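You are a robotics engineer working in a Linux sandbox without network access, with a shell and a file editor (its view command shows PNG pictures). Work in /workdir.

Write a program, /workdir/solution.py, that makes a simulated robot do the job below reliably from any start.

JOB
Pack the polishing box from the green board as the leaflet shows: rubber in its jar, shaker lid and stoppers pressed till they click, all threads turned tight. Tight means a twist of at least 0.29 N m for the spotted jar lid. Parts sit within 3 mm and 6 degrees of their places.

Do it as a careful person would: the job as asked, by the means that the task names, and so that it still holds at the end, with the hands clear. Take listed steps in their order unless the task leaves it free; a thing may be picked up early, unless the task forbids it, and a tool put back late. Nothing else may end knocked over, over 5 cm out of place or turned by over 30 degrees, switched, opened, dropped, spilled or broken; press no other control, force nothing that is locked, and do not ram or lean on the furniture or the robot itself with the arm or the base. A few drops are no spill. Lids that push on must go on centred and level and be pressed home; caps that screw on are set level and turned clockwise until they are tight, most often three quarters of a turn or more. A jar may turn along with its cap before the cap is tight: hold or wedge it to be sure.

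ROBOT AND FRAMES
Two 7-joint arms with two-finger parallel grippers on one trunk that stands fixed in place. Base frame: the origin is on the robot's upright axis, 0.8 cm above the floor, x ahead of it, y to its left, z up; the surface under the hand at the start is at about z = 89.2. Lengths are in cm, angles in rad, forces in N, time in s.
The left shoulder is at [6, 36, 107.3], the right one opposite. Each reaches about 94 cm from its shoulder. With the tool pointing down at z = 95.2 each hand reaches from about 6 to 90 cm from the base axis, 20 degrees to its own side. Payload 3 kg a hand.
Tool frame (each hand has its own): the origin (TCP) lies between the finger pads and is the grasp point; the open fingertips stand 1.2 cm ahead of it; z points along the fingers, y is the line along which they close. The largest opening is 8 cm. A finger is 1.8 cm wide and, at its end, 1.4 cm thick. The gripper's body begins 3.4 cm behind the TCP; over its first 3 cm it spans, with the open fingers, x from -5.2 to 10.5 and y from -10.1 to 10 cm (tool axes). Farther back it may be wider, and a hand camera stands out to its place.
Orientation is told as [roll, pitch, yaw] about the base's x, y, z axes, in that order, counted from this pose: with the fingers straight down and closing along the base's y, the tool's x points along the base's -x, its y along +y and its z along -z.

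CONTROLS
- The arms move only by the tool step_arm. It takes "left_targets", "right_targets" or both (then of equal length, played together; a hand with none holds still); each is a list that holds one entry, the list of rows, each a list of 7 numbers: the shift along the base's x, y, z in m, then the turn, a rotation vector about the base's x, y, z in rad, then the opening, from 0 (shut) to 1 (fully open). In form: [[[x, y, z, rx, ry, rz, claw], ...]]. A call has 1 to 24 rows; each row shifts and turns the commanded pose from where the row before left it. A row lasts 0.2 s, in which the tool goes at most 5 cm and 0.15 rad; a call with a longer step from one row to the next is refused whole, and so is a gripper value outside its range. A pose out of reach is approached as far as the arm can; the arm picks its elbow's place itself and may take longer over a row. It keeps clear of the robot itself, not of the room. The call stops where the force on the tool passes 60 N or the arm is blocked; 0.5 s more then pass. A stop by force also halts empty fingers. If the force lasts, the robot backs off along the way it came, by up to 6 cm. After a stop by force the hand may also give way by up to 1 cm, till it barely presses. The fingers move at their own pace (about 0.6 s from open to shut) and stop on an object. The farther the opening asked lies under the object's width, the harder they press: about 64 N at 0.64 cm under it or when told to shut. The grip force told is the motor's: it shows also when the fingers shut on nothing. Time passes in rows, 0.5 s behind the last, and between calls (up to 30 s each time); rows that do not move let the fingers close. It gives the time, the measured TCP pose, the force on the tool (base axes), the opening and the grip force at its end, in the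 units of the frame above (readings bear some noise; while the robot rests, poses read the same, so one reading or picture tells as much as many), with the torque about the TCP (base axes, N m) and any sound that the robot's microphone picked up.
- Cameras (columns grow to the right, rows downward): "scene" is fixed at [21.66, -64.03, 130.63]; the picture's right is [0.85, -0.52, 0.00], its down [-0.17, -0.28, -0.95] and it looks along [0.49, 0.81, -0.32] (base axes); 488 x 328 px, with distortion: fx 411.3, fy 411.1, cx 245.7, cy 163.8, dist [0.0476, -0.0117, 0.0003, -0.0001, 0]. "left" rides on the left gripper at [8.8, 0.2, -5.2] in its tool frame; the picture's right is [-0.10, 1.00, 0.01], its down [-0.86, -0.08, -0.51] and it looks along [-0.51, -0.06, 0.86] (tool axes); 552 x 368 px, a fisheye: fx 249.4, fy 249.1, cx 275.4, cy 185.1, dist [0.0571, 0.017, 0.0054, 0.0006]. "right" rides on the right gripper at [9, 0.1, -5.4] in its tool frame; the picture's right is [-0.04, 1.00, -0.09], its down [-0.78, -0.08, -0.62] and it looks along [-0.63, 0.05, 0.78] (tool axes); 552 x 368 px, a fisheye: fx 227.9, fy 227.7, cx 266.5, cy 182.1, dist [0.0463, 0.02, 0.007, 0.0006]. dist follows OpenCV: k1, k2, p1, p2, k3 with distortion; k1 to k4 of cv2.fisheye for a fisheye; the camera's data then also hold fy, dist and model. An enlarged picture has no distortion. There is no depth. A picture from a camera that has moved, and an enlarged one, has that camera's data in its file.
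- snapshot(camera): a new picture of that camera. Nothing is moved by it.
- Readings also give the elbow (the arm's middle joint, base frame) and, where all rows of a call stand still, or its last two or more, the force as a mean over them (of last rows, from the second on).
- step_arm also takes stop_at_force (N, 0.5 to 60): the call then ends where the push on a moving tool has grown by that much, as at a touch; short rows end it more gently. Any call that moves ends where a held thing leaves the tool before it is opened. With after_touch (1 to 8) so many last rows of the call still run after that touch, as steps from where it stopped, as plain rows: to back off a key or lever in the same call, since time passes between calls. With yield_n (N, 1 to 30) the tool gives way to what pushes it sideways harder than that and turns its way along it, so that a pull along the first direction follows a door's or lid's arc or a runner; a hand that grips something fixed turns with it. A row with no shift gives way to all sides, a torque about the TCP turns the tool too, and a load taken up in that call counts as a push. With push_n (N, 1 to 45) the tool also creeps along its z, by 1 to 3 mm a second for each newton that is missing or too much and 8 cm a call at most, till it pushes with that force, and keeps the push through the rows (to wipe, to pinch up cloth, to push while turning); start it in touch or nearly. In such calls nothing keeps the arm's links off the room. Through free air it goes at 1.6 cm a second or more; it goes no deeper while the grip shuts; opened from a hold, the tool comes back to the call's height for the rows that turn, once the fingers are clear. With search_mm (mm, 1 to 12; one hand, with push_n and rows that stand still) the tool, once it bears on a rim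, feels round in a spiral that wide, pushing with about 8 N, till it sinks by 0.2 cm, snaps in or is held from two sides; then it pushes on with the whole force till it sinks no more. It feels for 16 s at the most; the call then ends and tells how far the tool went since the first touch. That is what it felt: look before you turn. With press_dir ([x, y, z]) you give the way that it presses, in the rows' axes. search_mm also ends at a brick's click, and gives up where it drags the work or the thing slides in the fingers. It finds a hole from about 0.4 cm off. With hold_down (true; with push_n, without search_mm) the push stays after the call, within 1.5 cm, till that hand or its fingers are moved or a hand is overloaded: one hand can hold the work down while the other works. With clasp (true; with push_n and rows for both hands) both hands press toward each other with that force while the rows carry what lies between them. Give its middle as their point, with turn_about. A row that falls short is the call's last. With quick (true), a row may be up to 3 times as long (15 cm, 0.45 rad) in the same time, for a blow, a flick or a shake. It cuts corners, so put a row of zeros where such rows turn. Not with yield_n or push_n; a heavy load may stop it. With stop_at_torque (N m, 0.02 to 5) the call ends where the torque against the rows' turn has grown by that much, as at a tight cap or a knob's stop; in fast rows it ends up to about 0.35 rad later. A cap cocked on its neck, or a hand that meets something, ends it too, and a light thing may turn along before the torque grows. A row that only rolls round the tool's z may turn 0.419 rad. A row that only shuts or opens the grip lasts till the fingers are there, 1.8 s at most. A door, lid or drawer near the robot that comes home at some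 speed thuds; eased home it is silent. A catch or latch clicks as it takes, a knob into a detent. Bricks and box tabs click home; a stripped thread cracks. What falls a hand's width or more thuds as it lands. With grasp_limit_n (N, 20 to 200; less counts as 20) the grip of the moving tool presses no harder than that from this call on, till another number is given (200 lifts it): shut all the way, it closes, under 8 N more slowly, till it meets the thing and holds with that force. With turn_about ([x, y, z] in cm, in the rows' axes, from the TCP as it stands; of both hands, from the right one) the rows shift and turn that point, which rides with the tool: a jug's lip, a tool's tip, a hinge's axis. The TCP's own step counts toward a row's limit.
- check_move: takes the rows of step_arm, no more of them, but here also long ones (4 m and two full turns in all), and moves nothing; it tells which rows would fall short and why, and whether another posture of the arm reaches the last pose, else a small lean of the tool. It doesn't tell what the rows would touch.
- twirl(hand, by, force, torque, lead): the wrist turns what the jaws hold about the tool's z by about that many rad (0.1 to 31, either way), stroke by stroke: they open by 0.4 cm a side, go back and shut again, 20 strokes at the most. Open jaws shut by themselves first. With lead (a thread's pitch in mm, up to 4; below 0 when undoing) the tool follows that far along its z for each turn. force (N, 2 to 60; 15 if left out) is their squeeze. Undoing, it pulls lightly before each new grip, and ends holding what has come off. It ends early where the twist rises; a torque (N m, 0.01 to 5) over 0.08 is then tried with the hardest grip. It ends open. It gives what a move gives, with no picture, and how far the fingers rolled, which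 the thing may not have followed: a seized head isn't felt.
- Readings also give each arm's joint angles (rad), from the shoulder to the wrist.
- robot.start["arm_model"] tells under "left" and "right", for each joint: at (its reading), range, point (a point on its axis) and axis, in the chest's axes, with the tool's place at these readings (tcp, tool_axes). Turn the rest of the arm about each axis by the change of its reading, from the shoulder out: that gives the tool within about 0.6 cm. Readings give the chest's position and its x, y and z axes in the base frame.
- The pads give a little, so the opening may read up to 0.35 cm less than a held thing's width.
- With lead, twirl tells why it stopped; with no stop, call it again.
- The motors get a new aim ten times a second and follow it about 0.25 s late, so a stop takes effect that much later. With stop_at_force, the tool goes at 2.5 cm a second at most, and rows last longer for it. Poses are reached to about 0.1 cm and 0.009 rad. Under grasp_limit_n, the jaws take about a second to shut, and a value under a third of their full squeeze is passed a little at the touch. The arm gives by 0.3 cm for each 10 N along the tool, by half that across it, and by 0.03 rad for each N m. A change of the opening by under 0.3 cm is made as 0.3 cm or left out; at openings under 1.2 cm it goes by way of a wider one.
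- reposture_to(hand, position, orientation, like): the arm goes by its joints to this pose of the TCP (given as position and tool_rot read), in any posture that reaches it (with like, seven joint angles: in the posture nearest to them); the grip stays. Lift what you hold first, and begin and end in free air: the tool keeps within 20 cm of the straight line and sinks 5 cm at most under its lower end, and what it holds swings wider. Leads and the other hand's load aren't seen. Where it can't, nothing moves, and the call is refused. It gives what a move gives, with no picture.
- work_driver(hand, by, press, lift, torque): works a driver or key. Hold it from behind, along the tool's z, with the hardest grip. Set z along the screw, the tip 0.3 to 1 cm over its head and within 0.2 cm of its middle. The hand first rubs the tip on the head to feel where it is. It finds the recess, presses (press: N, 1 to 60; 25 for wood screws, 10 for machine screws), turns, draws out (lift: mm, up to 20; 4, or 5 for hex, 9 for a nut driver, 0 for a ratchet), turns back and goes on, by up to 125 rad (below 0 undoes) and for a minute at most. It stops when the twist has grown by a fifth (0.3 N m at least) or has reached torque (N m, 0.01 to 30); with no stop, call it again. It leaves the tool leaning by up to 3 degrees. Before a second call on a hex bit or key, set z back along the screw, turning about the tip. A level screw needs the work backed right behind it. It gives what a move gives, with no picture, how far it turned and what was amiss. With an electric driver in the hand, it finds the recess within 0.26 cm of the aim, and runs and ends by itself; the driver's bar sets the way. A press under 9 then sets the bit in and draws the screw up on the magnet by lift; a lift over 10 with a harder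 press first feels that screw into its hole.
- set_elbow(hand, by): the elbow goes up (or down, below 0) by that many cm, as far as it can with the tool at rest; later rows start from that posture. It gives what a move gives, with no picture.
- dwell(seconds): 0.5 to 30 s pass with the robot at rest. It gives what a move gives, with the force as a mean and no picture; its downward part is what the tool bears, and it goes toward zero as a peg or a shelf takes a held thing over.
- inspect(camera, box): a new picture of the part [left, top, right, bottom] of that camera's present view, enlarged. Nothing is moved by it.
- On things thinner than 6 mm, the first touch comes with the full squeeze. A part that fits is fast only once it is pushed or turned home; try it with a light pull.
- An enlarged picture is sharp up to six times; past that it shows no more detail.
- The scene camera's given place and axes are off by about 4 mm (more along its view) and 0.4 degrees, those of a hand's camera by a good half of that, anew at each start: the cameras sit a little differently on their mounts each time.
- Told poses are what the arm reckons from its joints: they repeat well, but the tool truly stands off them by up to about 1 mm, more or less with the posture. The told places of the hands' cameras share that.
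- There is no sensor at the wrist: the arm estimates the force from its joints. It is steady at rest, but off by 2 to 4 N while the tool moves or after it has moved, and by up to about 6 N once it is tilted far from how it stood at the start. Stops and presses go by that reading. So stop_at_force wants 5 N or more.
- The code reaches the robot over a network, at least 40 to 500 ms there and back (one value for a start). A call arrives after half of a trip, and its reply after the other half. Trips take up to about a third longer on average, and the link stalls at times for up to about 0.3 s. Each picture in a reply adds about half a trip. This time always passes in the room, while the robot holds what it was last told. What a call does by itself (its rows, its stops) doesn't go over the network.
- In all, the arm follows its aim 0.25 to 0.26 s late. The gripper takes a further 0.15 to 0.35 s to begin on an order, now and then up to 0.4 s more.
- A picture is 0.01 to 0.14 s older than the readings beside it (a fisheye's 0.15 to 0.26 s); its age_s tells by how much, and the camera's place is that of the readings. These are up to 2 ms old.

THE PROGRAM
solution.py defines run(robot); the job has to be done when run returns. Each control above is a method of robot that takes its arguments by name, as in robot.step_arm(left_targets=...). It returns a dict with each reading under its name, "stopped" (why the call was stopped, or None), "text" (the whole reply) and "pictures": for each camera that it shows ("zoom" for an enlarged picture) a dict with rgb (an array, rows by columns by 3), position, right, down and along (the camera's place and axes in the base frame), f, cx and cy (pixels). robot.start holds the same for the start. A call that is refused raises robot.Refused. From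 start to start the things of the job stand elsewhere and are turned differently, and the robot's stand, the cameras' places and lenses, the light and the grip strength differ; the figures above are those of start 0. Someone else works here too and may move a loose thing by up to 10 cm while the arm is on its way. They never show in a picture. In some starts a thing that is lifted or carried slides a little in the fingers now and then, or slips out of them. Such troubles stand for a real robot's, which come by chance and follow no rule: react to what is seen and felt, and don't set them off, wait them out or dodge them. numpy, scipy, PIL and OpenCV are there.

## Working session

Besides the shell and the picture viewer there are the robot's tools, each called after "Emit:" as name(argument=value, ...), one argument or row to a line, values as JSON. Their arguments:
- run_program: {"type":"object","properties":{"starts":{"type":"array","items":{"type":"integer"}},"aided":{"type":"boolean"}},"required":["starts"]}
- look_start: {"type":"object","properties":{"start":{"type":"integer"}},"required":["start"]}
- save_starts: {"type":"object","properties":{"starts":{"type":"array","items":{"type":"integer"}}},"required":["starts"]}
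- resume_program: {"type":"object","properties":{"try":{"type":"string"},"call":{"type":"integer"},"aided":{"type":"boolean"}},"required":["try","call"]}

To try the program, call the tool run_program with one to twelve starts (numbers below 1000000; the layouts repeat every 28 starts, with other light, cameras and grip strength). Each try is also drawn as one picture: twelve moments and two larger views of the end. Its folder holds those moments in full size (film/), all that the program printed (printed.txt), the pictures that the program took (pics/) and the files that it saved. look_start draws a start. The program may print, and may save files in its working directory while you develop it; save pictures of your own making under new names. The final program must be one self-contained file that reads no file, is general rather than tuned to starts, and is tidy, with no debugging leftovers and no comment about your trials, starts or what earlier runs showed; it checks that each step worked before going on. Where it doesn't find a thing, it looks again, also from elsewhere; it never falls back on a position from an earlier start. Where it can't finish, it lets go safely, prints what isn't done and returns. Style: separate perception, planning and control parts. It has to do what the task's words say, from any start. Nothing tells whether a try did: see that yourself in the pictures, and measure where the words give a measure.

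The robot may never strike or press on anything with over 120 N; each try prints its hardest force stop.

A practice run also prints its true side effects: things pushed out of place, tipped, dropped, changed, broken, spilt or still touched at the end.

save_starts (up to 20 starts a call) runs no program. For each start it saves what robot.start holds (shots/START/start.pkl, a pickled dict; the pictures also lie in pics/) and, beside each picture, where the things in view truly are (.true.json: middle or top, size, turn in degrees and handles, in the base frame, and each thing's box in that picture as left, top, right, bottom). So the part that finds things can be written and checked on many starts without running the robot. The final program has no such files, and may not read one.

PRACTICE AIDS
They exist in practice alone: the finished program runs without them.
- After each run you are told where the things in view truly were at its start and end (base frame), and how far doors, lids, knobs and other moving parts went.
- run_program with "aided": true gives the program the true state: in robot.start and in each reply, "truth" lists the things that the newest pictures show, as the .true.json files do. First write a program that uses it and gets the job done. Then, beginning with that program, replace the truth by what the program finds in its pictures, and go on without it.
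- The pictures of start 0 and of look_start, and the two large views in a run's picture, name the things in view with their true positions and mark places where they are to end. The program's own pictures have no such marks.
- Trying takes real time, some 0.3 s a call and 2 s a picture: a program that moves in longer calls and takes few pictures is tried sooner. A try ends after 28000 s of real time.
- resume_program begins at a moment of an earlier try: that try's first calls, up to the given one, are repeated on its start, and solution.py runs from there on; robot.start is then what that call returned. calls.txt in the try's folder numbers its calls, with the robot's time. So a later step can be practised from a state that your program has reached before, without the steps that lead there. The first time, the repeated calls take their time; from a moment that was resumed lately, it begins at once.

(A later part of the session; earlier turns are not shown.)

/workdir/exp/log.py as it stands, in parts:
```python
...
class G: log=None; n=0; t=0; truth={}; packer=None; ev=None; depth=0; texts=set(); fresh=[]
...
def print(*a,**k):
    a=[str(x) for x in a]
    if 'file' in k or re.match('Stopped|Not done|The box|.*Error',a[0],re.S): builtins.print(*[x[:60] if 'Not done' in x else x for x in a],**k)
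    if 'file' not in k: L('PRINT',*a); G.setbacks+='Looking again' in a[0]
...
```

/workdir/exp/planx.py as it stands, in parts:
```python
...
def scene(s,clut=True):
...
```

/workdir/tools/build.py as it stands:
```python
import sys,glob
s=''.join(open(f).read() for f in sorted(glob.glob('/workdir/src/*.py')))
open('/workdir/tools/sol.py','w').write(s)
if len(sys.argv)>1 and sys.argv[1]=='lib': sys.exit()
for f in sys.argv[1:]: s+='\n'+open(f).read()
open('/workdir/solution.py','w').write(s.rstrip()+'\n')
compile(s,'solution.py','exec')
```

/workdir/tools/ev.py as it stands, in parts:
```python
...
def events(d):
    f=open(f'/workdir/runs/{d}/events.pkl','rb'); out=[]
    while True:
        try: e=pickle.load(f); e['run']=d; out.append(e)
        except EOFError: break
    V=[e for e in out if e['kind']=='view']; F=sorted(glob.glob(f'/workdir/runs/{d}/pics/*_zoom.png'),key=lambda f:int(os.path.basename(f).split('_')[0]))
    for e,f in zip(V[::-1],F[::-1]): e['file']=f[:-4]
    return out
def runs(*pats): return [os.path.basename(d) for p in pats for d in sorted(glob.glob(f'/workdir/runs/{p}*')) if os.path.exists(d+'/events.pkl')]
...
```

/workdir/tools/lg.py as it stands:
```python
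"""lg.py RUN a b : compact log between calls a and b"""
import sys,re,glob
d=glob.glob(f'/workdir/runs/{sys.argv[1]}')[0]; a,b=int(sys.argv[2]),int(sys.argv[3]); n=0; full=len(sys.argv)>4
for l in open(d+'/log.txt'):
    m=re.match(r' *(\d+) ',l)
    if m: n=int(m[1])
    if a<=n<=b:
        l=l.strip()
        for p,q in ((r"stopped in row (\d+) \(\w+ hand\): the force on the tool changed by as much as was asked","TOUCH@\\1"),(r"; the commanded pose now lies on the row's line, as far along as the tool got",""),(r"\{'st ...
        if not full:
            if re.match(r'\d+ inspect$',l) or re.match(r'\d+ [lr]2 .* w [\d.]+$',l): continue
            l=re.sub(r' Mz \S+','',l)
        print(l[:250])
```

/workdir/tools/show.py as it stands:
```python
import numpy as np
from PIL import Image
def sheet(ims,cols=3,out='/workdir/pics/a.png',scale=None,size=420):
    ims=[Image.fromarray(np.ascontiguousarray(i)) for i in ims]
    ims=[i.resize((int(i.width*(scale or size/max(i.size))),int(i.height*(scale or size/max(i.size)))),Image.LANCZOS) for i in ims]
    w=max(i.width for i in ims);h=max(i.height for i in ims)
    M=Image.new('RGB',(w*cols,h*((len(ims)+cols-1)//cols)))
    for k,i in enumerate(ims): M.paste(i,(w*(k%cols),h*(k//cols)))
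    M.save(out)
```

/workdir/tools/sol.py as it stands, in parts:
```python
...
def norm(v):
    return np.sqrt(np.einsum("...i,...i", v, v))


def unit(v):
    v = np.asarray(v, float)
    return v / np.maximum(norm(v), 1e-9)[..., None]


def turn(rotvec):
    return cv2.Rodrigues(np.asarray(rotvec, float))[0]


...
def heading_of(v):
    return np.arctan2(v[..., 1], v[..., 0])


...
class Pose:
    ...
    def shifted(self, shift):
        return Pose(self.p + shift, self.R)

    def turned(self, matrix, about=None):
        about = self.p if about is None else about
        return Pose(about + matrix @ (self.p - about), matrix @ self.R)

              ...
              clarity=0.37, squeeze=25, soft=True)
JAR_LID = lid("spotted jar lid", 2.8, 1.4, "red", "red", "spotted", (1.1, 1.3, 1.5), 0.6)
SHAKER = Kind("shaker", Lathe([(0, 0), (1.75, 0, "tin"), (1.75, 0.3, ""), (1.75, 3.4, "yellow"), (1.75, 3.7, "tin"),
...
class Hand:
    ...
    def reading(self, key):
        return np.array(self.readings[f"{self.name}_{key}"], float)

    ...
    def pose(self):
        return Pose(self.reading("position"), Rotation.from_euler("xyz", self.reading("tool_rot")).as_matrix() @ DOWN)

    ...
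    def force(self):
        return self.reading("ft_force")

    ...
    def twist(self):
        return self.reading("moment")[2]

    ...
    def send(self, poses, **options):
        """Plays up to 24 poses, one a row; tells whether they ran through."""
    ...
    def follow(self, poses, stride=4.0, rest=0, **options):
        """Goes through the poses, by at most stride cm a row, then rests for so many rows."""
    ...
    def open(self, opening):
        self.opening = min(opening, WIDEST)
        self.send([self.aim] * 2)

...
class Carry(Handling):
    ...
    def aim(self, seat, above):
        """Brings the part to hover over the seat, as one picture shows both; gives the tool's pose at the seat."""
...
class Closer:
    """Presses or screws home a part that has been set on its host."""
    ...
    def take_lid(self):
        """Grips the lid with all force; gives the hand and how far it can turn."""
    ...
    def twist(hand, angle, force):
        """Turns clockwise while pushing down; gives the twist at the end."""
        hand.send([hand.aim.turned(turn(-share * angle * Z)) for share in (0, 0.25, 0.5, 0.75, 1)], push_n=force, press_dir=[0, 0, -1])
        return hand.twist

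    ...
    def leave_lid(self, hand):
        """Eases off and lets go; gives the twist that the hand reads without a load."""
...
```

```bash
cd /workdir && ./py tools/lg.py 023_start23 117 185 full | cut -c1-190 | sed 's/spotted jar //; s/rubber@[^ ]* y[-0-9]* t[0-9]*//; s/push_n: //'
```

```text
117 l5 [60.19,9.07,103.29] [0,0.39,-0.25] F [0,1,0] Mz 0.19 w 5.51   lid@[60.1,9.1,102.4] y-76 t2
118 inspect
< regard lid: [60.07,9.1,102.53] tilt 0 err [-0.03,0,0.13] tt 2 match 0.82
< sighted_place [0.01,-0.02,0]
> lower [60.15,9.08,101.74]
119 l18 [60.24,9.04,102.22] [-0.01,0.39,-0.25] F [-1,1,-1] Mz 0.33 w 5.51 sf TOUCH@11 lid@[60.1,9.1,101.3] y-75 t9
120 l4 [60.16,9.16,101.79] [0.01,0.38,-0.24] F [-2,0,8] Mz 0.13 w 5.51 {12,search_mm: 3} went: [-0.19,0.13,-0.31]  lid@[60,9.2,100.9] y-75 t0
< lower True left 0.05
121 l2 [60.16,9.17,101.8] [0.01,0.38,-0.24] F [0,1,-1] Mz 0.16 w 7.51
122 l3 [60.18,9.13,103.36] [0,0.38,-0.23] F [-1,1,-2] Mz 0.02 w 7.51
123 l3 [60.17,9.18,107.77] [0,0.38,-0.23] F [1,0,-1] Mz 0.04 w 7.51
< run lid: [60.02,9.13,100.99] tilt 0 err [0.02,-0.07,0.09] tt 0
125 l11 [53.48,4.03,121.03] [0.22,-0.12,-1.06] F [1,0,2] Mz 0.05 w 0
126 inspect
127 inspect
< follow_box [61.91,1.21,92.01] true [61.9,1.2,94.5] board [62.04,1.21,92.01] true [62.1,1.1,92.7]
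128 inspect
< shows_down True [1.25,1.05]
< confirm lid: [60.01,9.13,100.99] tilt 0 err [0.01,-0.07,0.09] tt 0
> advance =========== [lid] call 128 t 271 cpu 29
> screw lid: [60.01,9.13,100.99] tilt 0 err [0.01,-0.07,0.09] tt 0
130 l24 [59.9,9.14,107.55] [0,0,1.26] F [-2,1,0] Mz 0.13 w 7.38
131 l4 [59.98,9.13,103.46] [0,0,1.26] F [-1,2,1] Mz 0.47 w 7.38
132 l6 [60,9.12,102.02] [0,0,1.26] F [-1,1,0] Mz 0.24 w 7.38 sf
133 l3 [59.99,9.12,102.04] [0,0,1.26] F [-1,1,0] Mz 0.2 w 5.47 {grasp_limit_n: 200}
134 l5 [60.04,9.06,101.99] [0,-0.01,0.76] F [0,3,18] Mz 0.21 w 5.47 {20}
135 l5 [60.05,9.06,101.96] [0,-0.01,0.26] F [-1,3,18] Mz 0.07 w 5.47 {20}  lid@[60.1,9.1,100.8] y-133 t0
136 l5 [60.06,9.08,101.96] [0,-0.01,-0.24] F [-1,5,21] Mz 0.18 w 5.47 {20}
137 l5 [60.08,9.09,101.93] [0.01,-0.01,-0.74] F [-2,4,20] Mz 0.32 w 5.47 {20}
138 l5 [60.11,9.09,101.89] [0,-0.01,-1.24] F [-1,3,20] Mz 0.15 w 5.47 {20}
139 l5 [60.15,9.09,101.85] [0.01,0,-1.74] F [-2,5,20] Mz 0.06 w 5.47 {20}
140 l5 [60.18,9.06,101.81] [0.01,0.01,-2.24] F [-2,3,21] Mz 0.2 w 5.47 {20}
141 l5 [60.19,9.04,101.77] [0.01,0.01,-2.74] F [3,1,21] Mz 0.01 w 5.47 {20}  lid@[60.1,9,100.6] y56 t0
142 l5 [60.11,8.95,101.78] [0,0.01,3.05] F [0,1,20] Mz 0.19 w 5.47 {20}
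143 l5 [60.13,8.92,101.78] [0,0.01,2.55] F [0,0,20] Mz 0.18 w 5.47 {20}
144 l4 [60.06,8.94,101.78] [0,0.01,2.54] F [2,0,7] Mz 0.2 w 5.47 {6}  
145 l2 [60.01,8.94,101.78] [0,0.01,2.54] F [0,0,0] Mz 0.2 w 7.28
146 l3 [59.98,9.09,103.41] [0,0,2.54] F [0,0,0] Mz 0.13 w 7.28
148 l24 [59.93,9.08,107.59] [0.01,0,-1.64] F [0,1,0] Mz 0.07 w 7.28
149 l24 [59.94,9.09,107.52] [0,0,0.75] F [1,2,-1] Mz 0.06 w 7.28
150 l8 [59.95,9.1,103.58] [0,0,1.25] F [0,0,-1] Mz 0.15 w 7.28
151 l7 [59.97,9.1,101.97] [0,0,1.25] F [0,0,0] Mz 0.05 w 7.28 sf
152 l3 [59.97,9.1,101.98] [0,0,1.25] F [0,0,0] Mz 0.04 w 5.44 {grasp_limit_n: 200}  lid@[59.9,9,100.6] y-1 t0
153 l4 [60.05,9.08,101.95] [0,0,1.25] F [-9,5,41] Mz 0.02 w 5.44 {45}
154 l2 [60.05,9.05,101.95] [-0.01,-0.01,1.25] F [-5,13,44] Mz -0.09 w 5.44 {45}  jar@[60,8.9,97.6] y104 t0
155 l2 [60.01,9.02,101.91] [-0.01,-0.01,1.25] F [2,19,44] Mz 0.02 w 5.44 {45}
156 l2 [59.97,8.98,101.92] [-0.01,-0.01,1.26] F [5,21,44] Mz 0.13 w 5.44 {45}
157 l2 [59.96,8.91,101.94] [-0.01,-0.01,1.26] F [5,24,44] Mz 0.13 w 5.44 {45}  lid@[59.9,8.8,100.7] y-1 t1
158 l5 [59.97,8.87,101.94] [-0.01,-0.01,1.02] F [6,23,45] Mz 0.35 w 5.44 {45}
159 l5 [59.9,8.78,101.98] [-0.01,-0.02,0.78] F [5,22,45] Mz 0.53 w 5.44 {45}  jar@[59.9,8.8,97.6] y95 t3 
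160 l5 [60.03,8.77,101.95] [0,-0.02,0.52] F [7,20,43] Mz 0.37 w 5.44 {45}
161 l2 [60,8.81,101.95] [0,-0.02,0.52] F [7,12,32] Mz 0.16 w 5.44 {30}
162 l2 [60.04,8.89,101.94] [-0.01,-0.01,0.51] F [5,4,30] Mz 0.06 w 5.44 {30}
163 l2 [60.1,8.93,101.89] [-0.01,-0.01,0.5] F [3,1,29] Mz 0.11 w 5.44 {30}  jar@[60,8.9,97.6] y79 t0  lid@[60,8.9,100.6] y-44 t0
164 l2 [60.12,8.93,101.88] [-0.01,-0.01,0.5] F [-1,2,31] Mz 0.11 w 5.44 {30}
165 l4 [59.99,8.95,101.91] [0,-0.01,0.5] F [3,-1,5] Mz 0.15 w 5.44 {6}
166 l2 [59.98,8.96,101.9] [0,-0.01,0.5] F [0,0,-1] Mz 0.05 w 7.24
167 l3 [59.86,9,103.48] [0.01,0,0.5] F [-1,-1,-1] Mz 0.03 w 7.24
< tighten 0.33 rel 236
169 l14 [60.08,9.13,103.57] [0,0,1.25] F [0,1,0] Mz 0.28 w 7.24
170 l7 [59.97,9.13,101.91] [0,0,1.25] F [1,0,1] Mz 0.27 w 7.24 sf
171 l3 [59.98,9.13,101.94] [0,0,1.25] F [1,0,1] Mz 0.3 w 5.47 {grasp_limit_n: 200}
172 l4 [60.06,9.09,101.83] [-0.03,0.01,1.25] F [-7,4,38] Mz 0.2 w 5.47 {45}
173 l2 [60.07,9.16,101.67] [-0.02,0.01,1.25] F [-4,-5,43] Mz 0.17 w 5.47 {45}
174 l2 [60.14,9.37,101.67] [-0.02,0.01,1.25] F [-4,-10,43] Mz 0.19 w 5.47 {45}  jar@[60.1,9.1,97.6] y79 t1  lid@[60.1,9.1,100.6] y-45 t1
175 l2 [60.1,9.4,101.64] [-0.02,0.02,1.25] F [-4,-17,44] Mz 0.12 w 5.47 {45}
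176 l2 [60.06,9.53,101.64] [-0.02,0.02,1.24] F [-8,-21,44] Mz 0.15 w 5.47 {45}  lid@[60,9.3,100.6] y-46 t2
177 l2 [60.08,9.62,101.68] [-0.03,0.02,1.24] F [-6,-23,44] Mz 0.09 w 5.47 {45}
178 l2 [60.09,9.71,101.71] [-0.03,0.02,1.24] F [-6,-23,46] Mz 0.1 w 5.47 {45}  jar@[60,9.2,97.7] y78 t4 
179 l2 [60.1,9.79,101.72] [-0.03,0.02,1.24] F [-6,-24,46] Mz 0.11 w 5.47 {45}  lid@[60,9.5,100.7] y-46 t5
180 l5 [60.46,10.46,100.9] [-0.04,0,1.01] F [3,-14,34] Mz 0.51 w 5.47 {45}  jar@[59.9,9.3,97.8] y74 t8  lid@[60,9.8,100.8] y-49 t8
181 l5 [60.73,10.55,100.78] [-0.04,-0.01,0.77] F [8,-12,43] Mz 0.75 w 5.47 {45}  jar@[60.1,9.4,97.9] y63 t11  lid@[60.2,10,100.8] y-60 t11
182 l5 [60.65,10.35,100.73] [-0.03,-0.02,0.54] F [6,-16,44] Mz 1.25 w 5.51 {45}
183 l2 [60.68,10.3,100.73] [-0.02,-0.01,0.53] F [1,-8,33] Mz 0.78 w 5.51 {30}
184 l2 [60.7,10.25,100.71] [-0.01,-0.01,0.52] F [1,-3,30] Mz 0.51 w 5.51 {30}  lid@[60.1,9.9,100.9] y-72 t10
185 l2 [60.68,10.22,100.7] [-0.01,-0.01,0.52] F [0,-3,30] Mz 0.39 w 5.51 {30}
```

```bash
cd /workdir && cat exp/screwx.py tools/resume.py tools/ev.py; cat > /tmp/a.py <<'EOF'
from ev import *
for d in runs('023_start23'):
    for e in events(d):
        T=e['truth']
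        if 60<e['n']<200 and 'jar' in T: print(e['n'],e['kind'],T['jar']['centre'],T['jar']['yaw'],T['spotted jar lid']['centre'],T['spotted jar lid']['yaw'])
    print(T['spotted jar lid'],T['jar'])
EOF
./py /tmp/a.py
```

```text
def _screwx(self):
    opening=7.1; out=open('screw.txt','w',buffering=1)
    rel=lambda:int(G.truth['spotted jar lid']['yaw']-G.truth['jar']['yaw'])
    r0=[None]
    def grab():
        hand,poses=self.approach(strokes(self.scene,self.body.arms,self.part,opening),opening)
        hand.feel(poses[0].p-hand.pose.p,1.6); hand.grip(200)
        if r0[0] is None: r0[0]=rel(); print('grip',hand.reading('grip_force'),hand.name,file=out)
        return hand
    def drop(hand): hand.push(TOUCH); hand.open(opening); hand.follow([hand.aim.shifted(2*Z)],.7); print(file=out)
    def tw(hand,a,f,n=4,**k):
        ok=hand.send([hand.aim.turned(turn(-s*a*Z)) for s in np.r_[0,0,np.arange(1,n+1)/n]],push_n=f,press_dir=[0,0,-1],**k); return ok
    def st(hand,t): print(f"{t}:{(r0[0]-rel()+20)%360-20}d {hand.reading('moment')[2]:.2f}/{norm(hand.force[:2]):.0f}",end='  ',file=out)
    way=self.scene.box.R[:,0]
    def wedge(hand,F,f=45):
        for _ in range(7):
            miss=(F*way+hand.force)*[1,1,0]
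            if norm(miss)<3: break
            hand.send([hand.aim.shifted(.014*miss)]*2,push_n=f,press_dir=[0,0,-1])
    hand=grab()
    for i in range(5): tw(hand,.95,20,6); st(hand,'20')
    drop(hand); hand=grab()
    for f in (20,20,28,36,45): tw(hand,.4,f); st(hand,f)
    for F in (8,16,24): wedge(hand,F); tw(hand,.3,45); st(hand,f'w{F}'); tw(hand,.3,45); st(hand,'')
    drop(hand)
    for F in (0,22):
        hand=grab(); hand.push(45)
        for T in (.2,.3,.4,.5,.6,.7):
            wedge(hand,F); tw(hand,-.012,45,1); m=hand.reading('moment')[2]; a=hand.pose
            ok=tw(hand,.6,45,12,stop_at_torque=T); st(hand,f'w{F} {m:.2f}+{T}'+('' if ok else f' STOP{norm(rotvec_of(a.R@hand.pose.R.T)):.2f}'))
        drop(hand)
    print('box',G.truth['fitted polishing box']['centre'],r2(self.scene.box.p),file=out)
    return True
Closer.screw=_screwx
"""resume.py RUNDIR CALL [count]: builds a solution that takes up the state saved at the advance with that call number"""
import sys,pickle,base64,zlib,subprocess,numpy as np
def events(d):
    f=open(f'/workdir/runs/{d}/events.pkl','rb')
    while True:
        try: yield pickle.load(f)
        except EOFError: return
if __name__=='__main__':
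    d,n=sys.argv[1],int(sys.argv[2])
    S=[e for e in events(d) if e['kind']=='advance' and e['n']==n][0]
    S['start']=pickle.load(open(f'/workdir/runs/{d}/start.pkl','rb')); S['count']=int(sys.argv[3]) if len(sys.argv)>3 else 0
    for p in S['start']['pictures'].values(): p['rgb']=np.zeros_like(p['rgb'])
    open('/tmp/res.py','w').write(f"RESUME=pickle.loads(zlib.decompress(base64.b64decode({base64.b64encode(zlib.compress(pickle.dumps(S)))!r})))\n")
    subprocess.run(['python3','/workdir/tools/build.py','/workdir/exp/log.py','/tmp/res.py',*sys.argv[4:]])
import sys,pickle,glob,json,os
sys.path.insert(0,'/workdir/tools')
from sol import *
from show import sheet
from PIL import Image
cv2.setNumThreads(1); np.set_printoptions(precision=2,suppress=True,linewidth=200)
P=lambda x:x and Pose(*x)
ALLSTEPS=sum(STEPS,[])
def events(d):
    f=open(f'/workdir/runs/{d}/events.pkl','rb'); out=[]
    while True:
        try: e=pickle.load(f); e['run']=d; out.append(e)
        except EOFError: break
    V=[e for e in out if e['kind']=='view']; F=sorted(glob.glob(f'/workdir/runs/{d}/pics/*_zoom.png'),key=lambda f:int(os.path.basename(f).split('_')[0]))
    for e,f in zip(V[::-1],F[::-1]): e['file']=f[:-4]
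    return out
def runs(*pats): return [os.path.basename(d) for p in pats for d in sorted(glob.glob(f'/workdir/runs/{p}*')) if os.path.exists(d+'/events.pkl')]
def scene_of(e):
    s=Scene(); s.board=P(e.get('board',e['box'])); s.box,s.leaflet=P(e['box']),P(e['leaflet'])
    for p,(a,b) in zip(s.parts,e['parts']): p.pose,p.packed=P(a),b
    if 'clutter' in e: s.clutter=e['clutter'].astype(float)
    return s
def view_of(e):
    b=e['file']; d=json.load(open(b+'.json')); d=d.get('camera',d) if 'position' not in d else d
    d['rgb']=np.array(Image.open(b+'.png').convert('RGB')); v=View(d,e['hand'],P(e['tool']),e['opening']); v.scale=e['scale']; v.pose=v.told*P(e['hands'][e['hand']][2]); return v
def true_of(e,part,near=None):
    T=[t for n,t in e['truth'].items() if n.rstrip('012')==part.kind.name]
    return min(T,key=lambda t:norm((near if near is not None else part.pose.p)-t['centre']))
def draw(v,*items,gamma=.8):
    im=np.ascontiguousarray((255*(v.rgb/255.)**gamma).astype(np.uint8))
    for pts,c in items:
        for q in v.project(pts): cv2.circle(im,(int(q[0]*16),int(q[1]*16)),18,c,-1,cv2.LINE_AA,4)
    return im
def arms_of(d):
    st=pickle.load(open(f'/workdir/runs/{d}/start.pkl','rb')); return {h:ArmModel(st['arm_model'][h],np.array(st['chest position'])) for h in HANDS}
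62 view [73.2, 17.6, 95.4] 143.0 [77.5, 28.9, 92.2] -171.0
62 advance [73.2, 17.6, 95.4] 143.0 [77.5, 28.9, 92.2] -171.0
66 view [73.2, 17.6, 95.4] 143.0 [77.5, 28.9, 92.2] -171.0
68 view [73.2, 17.6, 95.4] 143.0 [77.5, 28.9, 92.2] -171.0
74 view [60.1, 9.3, 102.4] 139.0 [77.5, 28.9, 92.2] -171.0
76 view [59.9, 9.1, 101.0] 138.0 [77.5, 28.9, 92.2] -171.0
85 view [60.0, 9.1, 97.6] 138.0 [77.5, 28.9, 92.2] -171.0
85 advance [60.0, 9.1, 97.6] 138.0 [77.5, 28.9, 92.2] -171.0
85 advance [60.0, 9.1, 97.6] 138.0 [77.5, 28.9, 92.2] -171.0
88 view [60.0, 9.1, 97.6] 138.0 [77.5, 28.9, 92.2] -171.0
90 view [60.0, 9.1, 97.6] 138.0 [77.5, 28.9, 92.2] -171.0
96 view [60.0, 9.1, 97.6] 138.0 [77.5, 28.9, 92.2] -171.0
99 view [60.0, 9.1, 97.6] 138.0 [77.5, 28.9, 92.2] -171.0
105 view [60.0, 9.1, 97.6] 138.0 [77.5, 28.9, 92.2] -171.0
105 advance [60.0, 9.1, 97.6] 138.0 [77.5, 28.9, 92.2] -171.0
105 advance [60.0, 9.1, 97.6] 138.0 [77.5, 28.9, 92.2] -171.0
108 view [60.0, 9.1, 97.6] 138.0 [77.5, 28.9, 92.2] -171.0
110 view [60.0, 9.1, 97.6] 138.0 [77.5, 28.9, 92.2] -171.0
116 view [60.0, 9.1, 97.6] 138.0 [59.9, 9.1, 104.0] -76.0
118 view [60.0, 9.1, 97.6] 138.0 [60.1, 9.1, 102.4] -76.0
126 view [60.0, 9.2, 97.6] 156.0 [60.0, 9.2, 100.9] -75.0
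127 view [60.0, 9.2, 97.6] 156.0 [60.0, 9.2, 100.9] -75.0
128 view [60.0, 9.2, 97.6] 156.0 [60.0, 9.2, 100.9] -75.0
128 advance [60.0, 9.2, 97.6] 156.0 [60.0, 9.2, 100.9] -75.0
191 view [59.9, 9.2, 97.6] 54.0 [59.9, 9.2, 100.6] -69.0
192 view [59.9, 9.2, 97.6] 54.0 [59.9, 9.2, 100.6] -69.0
192 advance [59.9, 9.2, 97.6] 54.0 [59.9, 9.2, 100.6] -69.0
195 view [59.9, 9.2, 97.6] 54.0 [59.9, 9.2, 100.6] -69.0
197 view [59.9, 9.2, 97.6] 54.0 [59.9, 9.2, 100.6] -69.0
{'name': 'spotted jar lid', 'centre': [59.7, 9.0, 100.6], 'size': [5.6, 5.6, 1.4], 'yaw': -69.0, 'tilt': 0, 'foot_top_z': [99.9, 101.3], 'ref': (array([ 59.7,   9. , 100.6]), 0), 'moved': 368} {'name': 'small rubber jar', 'centre': [59.7, 9.0, 97.6], 'size': [5.8, 5.8, 6.8], 'yaw': 55.0, 'tilt': 0, 'foot_top_z': [94.2, 101.0], 'ref': (array([59.7,  9. , 97.6]), 0), 'moved': 368}
```

```bash
cd /workdir && for f in runs/*/screw.txt; do echo $f; cat $f; done; cat > /tmp/a.py <<'EOF'
import re,glob
for f in sorted(glob.glob('/workdir/runs/02[023]*/log.txt')):
    s=open(f).read(); i=s.find('> screw'); j=s.find('< screw')
    if i<0: continue
    s=s[i:j if j>0 else s.find('! screw')]
    tilt=max([int(x) for x in re.findall(r'(?:jar|lid)@\[.*?\] y\S+ t(\d+)',s)]+[0])
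    z=[float(x) for x in re.findall(r'[lr]\d+ \[\S+ \S+ (\S+)\].*push_n',s)]
    print(f[14:-8],'tilt',tilt,'drop %.2f'%(z[9]-min(z)),end=' | ')
EOF
python3 /tmp/a.py
```

```text
runs/018_start1/screw.txt
grip 59.4 left
20:53d -0.01/3  20:107d 0.07/3  20:162d 0.07/3  20:216d 0.06/4  20:256d 0.15/6  
20:256d 0.24/2  20:256d 0.18/3  28:259d 0.28/8  36:261d 0.12/3  45:270d 0.34/10  w8:269d 0.32/7  :269d 0.32/4  w16:269d 0.27/13  :270d 0.26/13  w24:269d 0.49/20  :269d 0.40/20  
w0 -0.06+0.2 STOP0.05:269d 0.17/3  w0 -0.25+0.3 STOP0.02:269d 0.10/4  w0 -0.09+0.4:269d 0.18/2  w0 -0.12+0.5:270d 0.29/7  w0 -0.19+0.6:269d 0.17/6  w0 -0.20+0.7:269d 0.14/4  
w22 0.04+0.2 STOP0.01:270d 0.11/2  w22 0.03+0.3 STOP0.20:269d -0.02/1  w22 -0.29+0.4 STOP0.04:269d 0.10/3  w22 -0.03+0.5:269d 0.44/17  w22 -0.07+0.6:269d 0.29/15  w22 -0.11+0.7:269d 0.32/21  
box [62.8, -2.2, 92.7] [63.43, -0.75, 90.3]
runs/018_start4/screw.txt
grip 60.9 left
20:52d -0.11/4  20:107d -0.18/3  20:160d -0.06/1  20:213d -0.12/2  20:246d -0.01/1  
20:246d 0.07/2  20:246d -0.09/1  28:249d -0.05/3  36:253d 0.01/5  45:257d 0.16/7  w8:258d 0.14/8  :259d 0.04/6  w16:261d -0.02/15  :263d 0.20/11  w24:270d 0.27/22  :269d 0.38/21  
w0 -0.29+0.2 STOP0.01:270d -0.05/0  w0 -0.14+0.3:270d 0.09/2  w0 -0.27+0.4:269d 0.17/3  w0 -0.13+0.5:270d 0.04/3  w0 -0.28+0.6:269d 0.05/3  w0 -0.30+0.7:270d 0.16/5  
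w22 -0.20+0.2 STOP0.01:270d -0.17/3  w22 -0.29+0.3 STOP0.02:270d -0.27/4  w22 -0.37+0.4 STOP0.16:270d -0.20/3  w22 -0.30+0.5 STOP0.42:270d 0.01/4  w22 -0.07+0.6:270d 0.14/20  w22 -0.21+0.7:270d 0.31/20  
box [71.8, -10.1, 93.2] [71.53, -9.55, 90.75]
runs/018_start5/screw.txt
grip 51.9 left
20:54d 0.16/3  20:109d 0.03/4  20:162d 0.20/4  20:216d 0.11/3  20:247d 0.23/6  
20:248d 0.24/4  20:248d 0.08/2  28:253d 0.47/4  36:261d 0.25/5  45:260d 0.47/8  w8:260d 0.36/6  :260d 0.56/7  w16:261d 0.38/11  :261d 0.46/13  w24:261d 0.56/23  :261d 0.38/20  
w0 0.05+0.2 STOP0.07:261d 0.04/1  w0 -0.07+0.3 STOP0.01:261d 0.11/4  w0 0.03+0.4:260d 0.17/2  w0 -0.14+0.5 STOP0.12:260d -0.06/4  w0 0.02+0.6:261d 0.42/4  w0 -0.01+0.7:260d 0.30/4  
w22 0.08+0.2 STOP0.04:260d 0.19/3  w22 0.14+0.3 STOP0.01:261d 0.05/4  w22 0.00+0.4 STOP0.03:260d 0.08/3  w22 0.06+0.5 STOP0.04:261d 0.08/4  w22 0.08+0.6:260d 0.44/22  w22 -0.03+0.7 STOP0.18:261d 0.17/4  
box [57.5, -10.3, 93.3] [57.34, -9.56, 90.82]
runs/018_start6/screw.txt
grip 57.0 left
20:52d -0.03/1  20:106d 0.03/3  20:161d -0.04/2  20:215d -0.17/2  20:250d 0.07/4  
20:255d 0.04/3  20:255d 0.05/2  28:258d 0.19/3  36:266d 0.14/5  45:269d 0.13/6  w8:269d 0.30/6  :270d 0.19/4  w16:270d 0.50/13  :270d 0.28/13  w24:270d 0.36/20  :270d 0.52/21  
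w0 -0.04+0.2 STOP0.19:269d -0.02/1  w0 -0.14+0.3 STOP0.09:270d -0.01/4  w0 -0.17+0.4:269d 0.11/4  w0 -0.18+0.5:270d 0.22/4  w0 -0.09+0.6:269d -0.01/1  w0 -0.35+0.7:269d 0.34/4  
w22 -0.16+0.2 STOP0.02:270d -0.14/1  w22 -0.34+0.3 STOP0.02:270d -0.20/4  w22 -0.19+0.4 STOP0.03:269d -0.13/3  w22 -0.09+0.5 STOP0.04:270d 0.01/3  w22 0.01+0.6:269d 0.39/19  w22 -0.07+0.7 STOP0.13:269d 0.10/4  
box [75.2, 8.7, 94.1] [75.1, 9.2, 91.63]
020_start2 tilt 9 drop 0.01 | 020_start20 tilt 8 drop 0.00 | 020_start23 tilt 9 drop 1.08 | 020_start24 tilt 5 drop 0.00 | 020_start25 tilt 9 drop 0.10 | 020_start27 tilt 10 drop 0.01 | 020_start4 tilt 9 drop 0.04 | 022_start0 tilt 9 drop 0.00 | 022_start22 tilt 6 drop 0.00 | 022_start3 tilt 8 drop 0.02 | 022_start6 tilt 5 drop 0.00 | 022_start7 tilt 10 drop 0.01 | 022_start8 tilt 4 drop 0.00 | 023_start1 tilt 11 drop 0.00 | 023_start15 tilt 4 drop 3.74 | 023_start23 tilt 11 drop 1.08 | 023_start24 tilt 7 drop 0.00 | 023_start25 tilt 5 drop 0.01 | 
```

```bash
cd /workdir && cat > exp/screwy.py <<'EOF'
def _screwy(self):
    out=open('screw.txt','w',buffering=1)
    rel=lambda:int(G.truth['spotted jar lid']['yaw']-G.truth['jar']['yaw'])
    r0=rel(); ref=[None]
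    def st(hand,t,w=X):
        lid=G.truth['spotted jar lid']; d=hand.pose.p-ref[0].p
        print(f"{t}: {(r0-rel()+20)%360-20}d M{hand.twist:.2f} F{-hand.force@w:.0f},{hand.force@np.cross(Z,w):.0f},{hand.force[2]:.0f} t{lid.get('tilt',0)} d{d@w:.2f},{d@np.cross(Z,w):.2f},{d[2]:.2f}",end=' | ',file=out)
    hand, room = self.take_lid(); ref[0]=hand.pose
    print('grip',hand.reading('grip_force'),hand.name,file=out)
    for i in range(10): self.twist(hand,.5,20)
    st(hand,'run'); self.leave_lid(hand); print(file=out)
    def bear(hand,F,w):
        for k in range(8):
            lacking=F+hand.force
            if norm(lacking)<3.5: break
            s=lacking*[.03,.03,.03]; hand.send([hand.aim.shifted(s*min(1,.6/norm(s)))]*2)
        return k
    for down,side in ((42,18),(45,25),(45,30),(38,25)):
        hand,room=self.take_lid(); ref[0]=hand.pose
        w=turn(-.3*Z)@hand.pose.R[:,1]; w=unit(w*[1,1,0])*np.sign(w@(self.scene.box.p-self.part.pose.p))
        st(hand,f'D{down} S{side} dir{np.degrees(heading_of(self.scene.box.R.T@w)):.0f}',w)
        k=bear(hand,-down*Z,w); st(hand,f'down{k}',w)
        k=bear(hand,side*w-down*Z,w); st(hand,f'side{k}',w)
        for i in range(3):
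            hand.send([hand.aim.turned(turn(-s*.2*Z)) for s in (.33,.66,1)]); st(hand,'tw',w)
        k=bear(hand,-6*Z,w); st(hand,f'off{k}',w)
        hand.open(hand.width+1.8); st(hand,'open',w); hand.follow([hand.aim.shifted(2*Z)],.7)
        print('jar',G.truth['jar']['centre'],file=out)
    raise SystemError
Closer.screw=_screwy
EOF
./py tools/resume.py 023_start15 140 1 exp/screwy.py; grep -n "^140\|^ *140" runs/023_start15/calls.txt | head -2; grep "advance" runs/020_start4/log.txt | sed -n 5,8p
```

```text
140:140 289.7 s inspect
> advance =========== ['rubber'] call 112 t 217 cpu 49
> advance =========== ['rubber'] call 117 t 224 cpu 51
> advance =========== ['rubber'] call 122 t 232 cpu 54
> advance =========== ['rubber'] call 171 t 314 cpu 64
```

Emit:
resume_program(
  try="023_start15",
  call=140,
  aided=true,
)

```text
start 15: the program ran to its end; ended at 467 s after 120 calls; force stops 0; side effects: the hand isn't clear of pb rubber; picture: runs/024_start15/film.png
truly, at the start (base frame, cm): stone polish bottle middle [75.5, -6.1, 95.9], turned 136.0 degrees; stone spirit bottle middle [74.6, -13.3, 95.9], turned 16.0 degrees; stone oil bottle middle [70.1, -3.3, 95.9], turned -142.0 degrees; small rubber jar middle [90.2, 33.9, 94.4], turned 12.0 degrees; small polishing rubber middle [77.6, 42.5, 93.7], turned -58.0 degrees; pumice shaker middle [71.2, 32.7, 93.2], turned -123.0 degrees; short polish brush middle [72.7, 41.0, 97.3], turned -58.0 degrees; shellac stick middle [66.1, -4.8, 91.6], turned 134.0 degrees; small cork block middle [66.8, -18.4, 91.1], turned 12.0 degrees; cork stopper middle [57.0, -12.5, 90.9], turned 78.0 degrees; cork stopper middle [58.8, 6.4, 92.1], turned 67.0 degrees; cork stopper middle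 [54.5, -1.0, 90.9], turned -177.0 degrees; spotted jar lid middle [82.5, 35.1, 91.7], turned -86.0 degrees; shaker lid middle [98.7, 38.6, 90.3], turned -6.0 degrees; fitted polishing box middle [74.1, 14.1, 93.5], turned -106.0 degrees
truly, at the end (base frame, cm): stone polish bottle middle [75.7, -6.1, 95.9], turned 136.0 degrees; stone spirit bottle middle [74.8, -13.4, 95.9], turned 16.0 degrees; stone oil bottle middle [70.3, -3.3, 95.9], turned -142.0 degrees; small rubber jar middle [72.9, 22.0, 96.6], turned -37.0 degrees; small polishing rubber middle [72.6, 21.9, 96.3], turned 165.0 degrees; pumice shaker middle [71.5, 32.7, 93.2], turned -123.0 degrees; short polish brush middle [73.0, 40.9, 97.3], turned -58.0 degrees; shellac stick middle [66.3, -4.8, 91.6], turned 104.0 degrees; small cork block middle [66.8, -18.4, 91.1], turned 12.0 degrees; cork stopper middle [57.0, -12.5, 90.9], turned 78.0 degrees; cork stopper middle [59.1, 6.3, 92.1], turned 67.0 degrees; cork stopper middle [54.5, -1.0, 90.9], turned -177.0 degrees; spotted jar lid middle [72.9, 22.0, 99.6], turned 127.0 degrees; shaker lid middle [98.7, 38.6, 90.3], turned -6.0 degrees; fitted polishing box middle [74.5, 14.0, 93.5], turned -106.0 degrees; baize work board middle [74.6, 13.9, 91.7], turned -106.0 degrees
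.attempt(part, lambda: self.finish(step, part))
           ~~~~~~~~~~~~^^^^^^^^^^^^^^^^^^^^^^^^^^^^^^^^^^^^^^^
  File "solution.py", line 2447, in attempt
    action()
    ~~~~~~^^
  File "solution.py", line 2441, in <lambda>
    return self.attempt(part, lambda: self.finish(step, part))
                                      ~~~~~~~~~~~^^^^^^^^^^^^
  File "solution.py", line 2469, in finish
    getattr(Closer(self.body, self.scene, part), step.finish)()
    ~~~~~~~~~~~~~~~~~~~~~~~~~~~~~~~~~~~~~~~~~~~~~~~~~~~~~~~~~^^
  File "solution.py", line 2645, in _screwy
    raise SystemError
SystemError
```

```bash
cd /workdir && cat runs/024*/screw.txt
```

```text
grip 30.3 left
run: 264d M0.14 F4,3,19 t0 d0.10,0.00,-0.31 | 
D42 S18 dir86: 264d M0.05 F0,0,0 t0 d0.00,0.00,0.00 | down6: 264d M0.03 F2,-1,40 t0 d0.02,-0.00,-0.12 | side1: 264d M0.03 F15,-0,42 t1 d0.22,-0.00,-0.14 | tw: 270d M0.17 F11,0,36 t0 d0.13,0.04,-0.34 | tw: 271d M0.30 F13,1,38 t0 d0.14,-0.00,-0.35 | tw: 271d M0.34 F10,2,37 t0 d0.17,-0.04,-0.35 | off5: 271d M-0.04 F-1,-1,9 t0 d0.15,-0.03,-0.34 | open: 271d M-0.03 F-1,0,-1 t0 d0.14,-0.03,-0.33 | jar [72.6, 22.0, 96.6]
D45 S25 dir85: 271d M0.05 F-2,1,-1 t0 d0.00,0.00,0.00 | down7: 270d M0.00 F0,-1,42 t1 d0.09,0.02,-0.16 | side3: 271d M-0.03 F26,-2,46 t2 d0.39,0.03,-0.12 | tw: 270d M0.51 F27,0,44 t1 d0.25,0.02,-0.29 | tw: 271d M0.63 F25,-1,44 t0 d0.28,-0.04,-0.31 | tw: 270d M0.36 F24,-2,44 t1 d0.32,-0.07,-0.31 | off6: 270d M-0.08 F-1,0,6 t0 d0.25,-0.07,-0.32 | open: 270d M-0.07 F-1,0,-1 t0 d0.24,-0.08,-0.32 | jar [72.7, 22.0, 96.6]
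D45 S30 dir86: 270d M0.16 F-3,2,-1 t0 d0.00,0.00,0.00 | down7: 270d M0.03 F-0,-1,43 t0 d0.11,0.07,-0.19 | side4: 270d M0.11 F29,0,43 t1 d0.44,0.11,-1.23 | tw: 270d M0.57 F22,4,41 t4 d0.63,0.29,-1.32 | tw: 271d M0.52 F23,0,40 t4 d0.72,0.12,-1.32 | tw: 270d M0.58 F21,0,40 t4 d0.73,0.10,-1.33 | off5: 270d M0.09 F-0,0,8 t4 d0.74,0.11,-1.31 | open: 270d M0.05 F-2,-0,-2 t0 d0.74,0.13,-1.30 | jar [72.8, 22.0, 96.6]
D38 S25 dir85: 270d M0.03 F-2,1,-2 t2 d0.00,0.00,0.00 | down7: 271d M0.10 F1,2,36 t0 d0.29,0.08,-0.51 | side3: 270d M0.21 F23,-2,39 t4 d0.75,0.05,-0.53 | tw: 271d M0.32 F17,-0,24 t5 d0.83,-0.03,-1.33 | tw: 271d M0.49 F14,-2,25 t5 d0.83,-0.06,-1.33 | tw: 270d M0.26 F14,-2,24 t4 d0.82,-0.13,-1.34 | off4: 270d M-0.02 F-1,-1,7 t4 d0.81,-0.13,-1.34 | open: 270d M-0.05 F-2,-1,-0 t0 d0.80,-0.14,-1.33 | jar [72.9, 22.0, 96.6]
```

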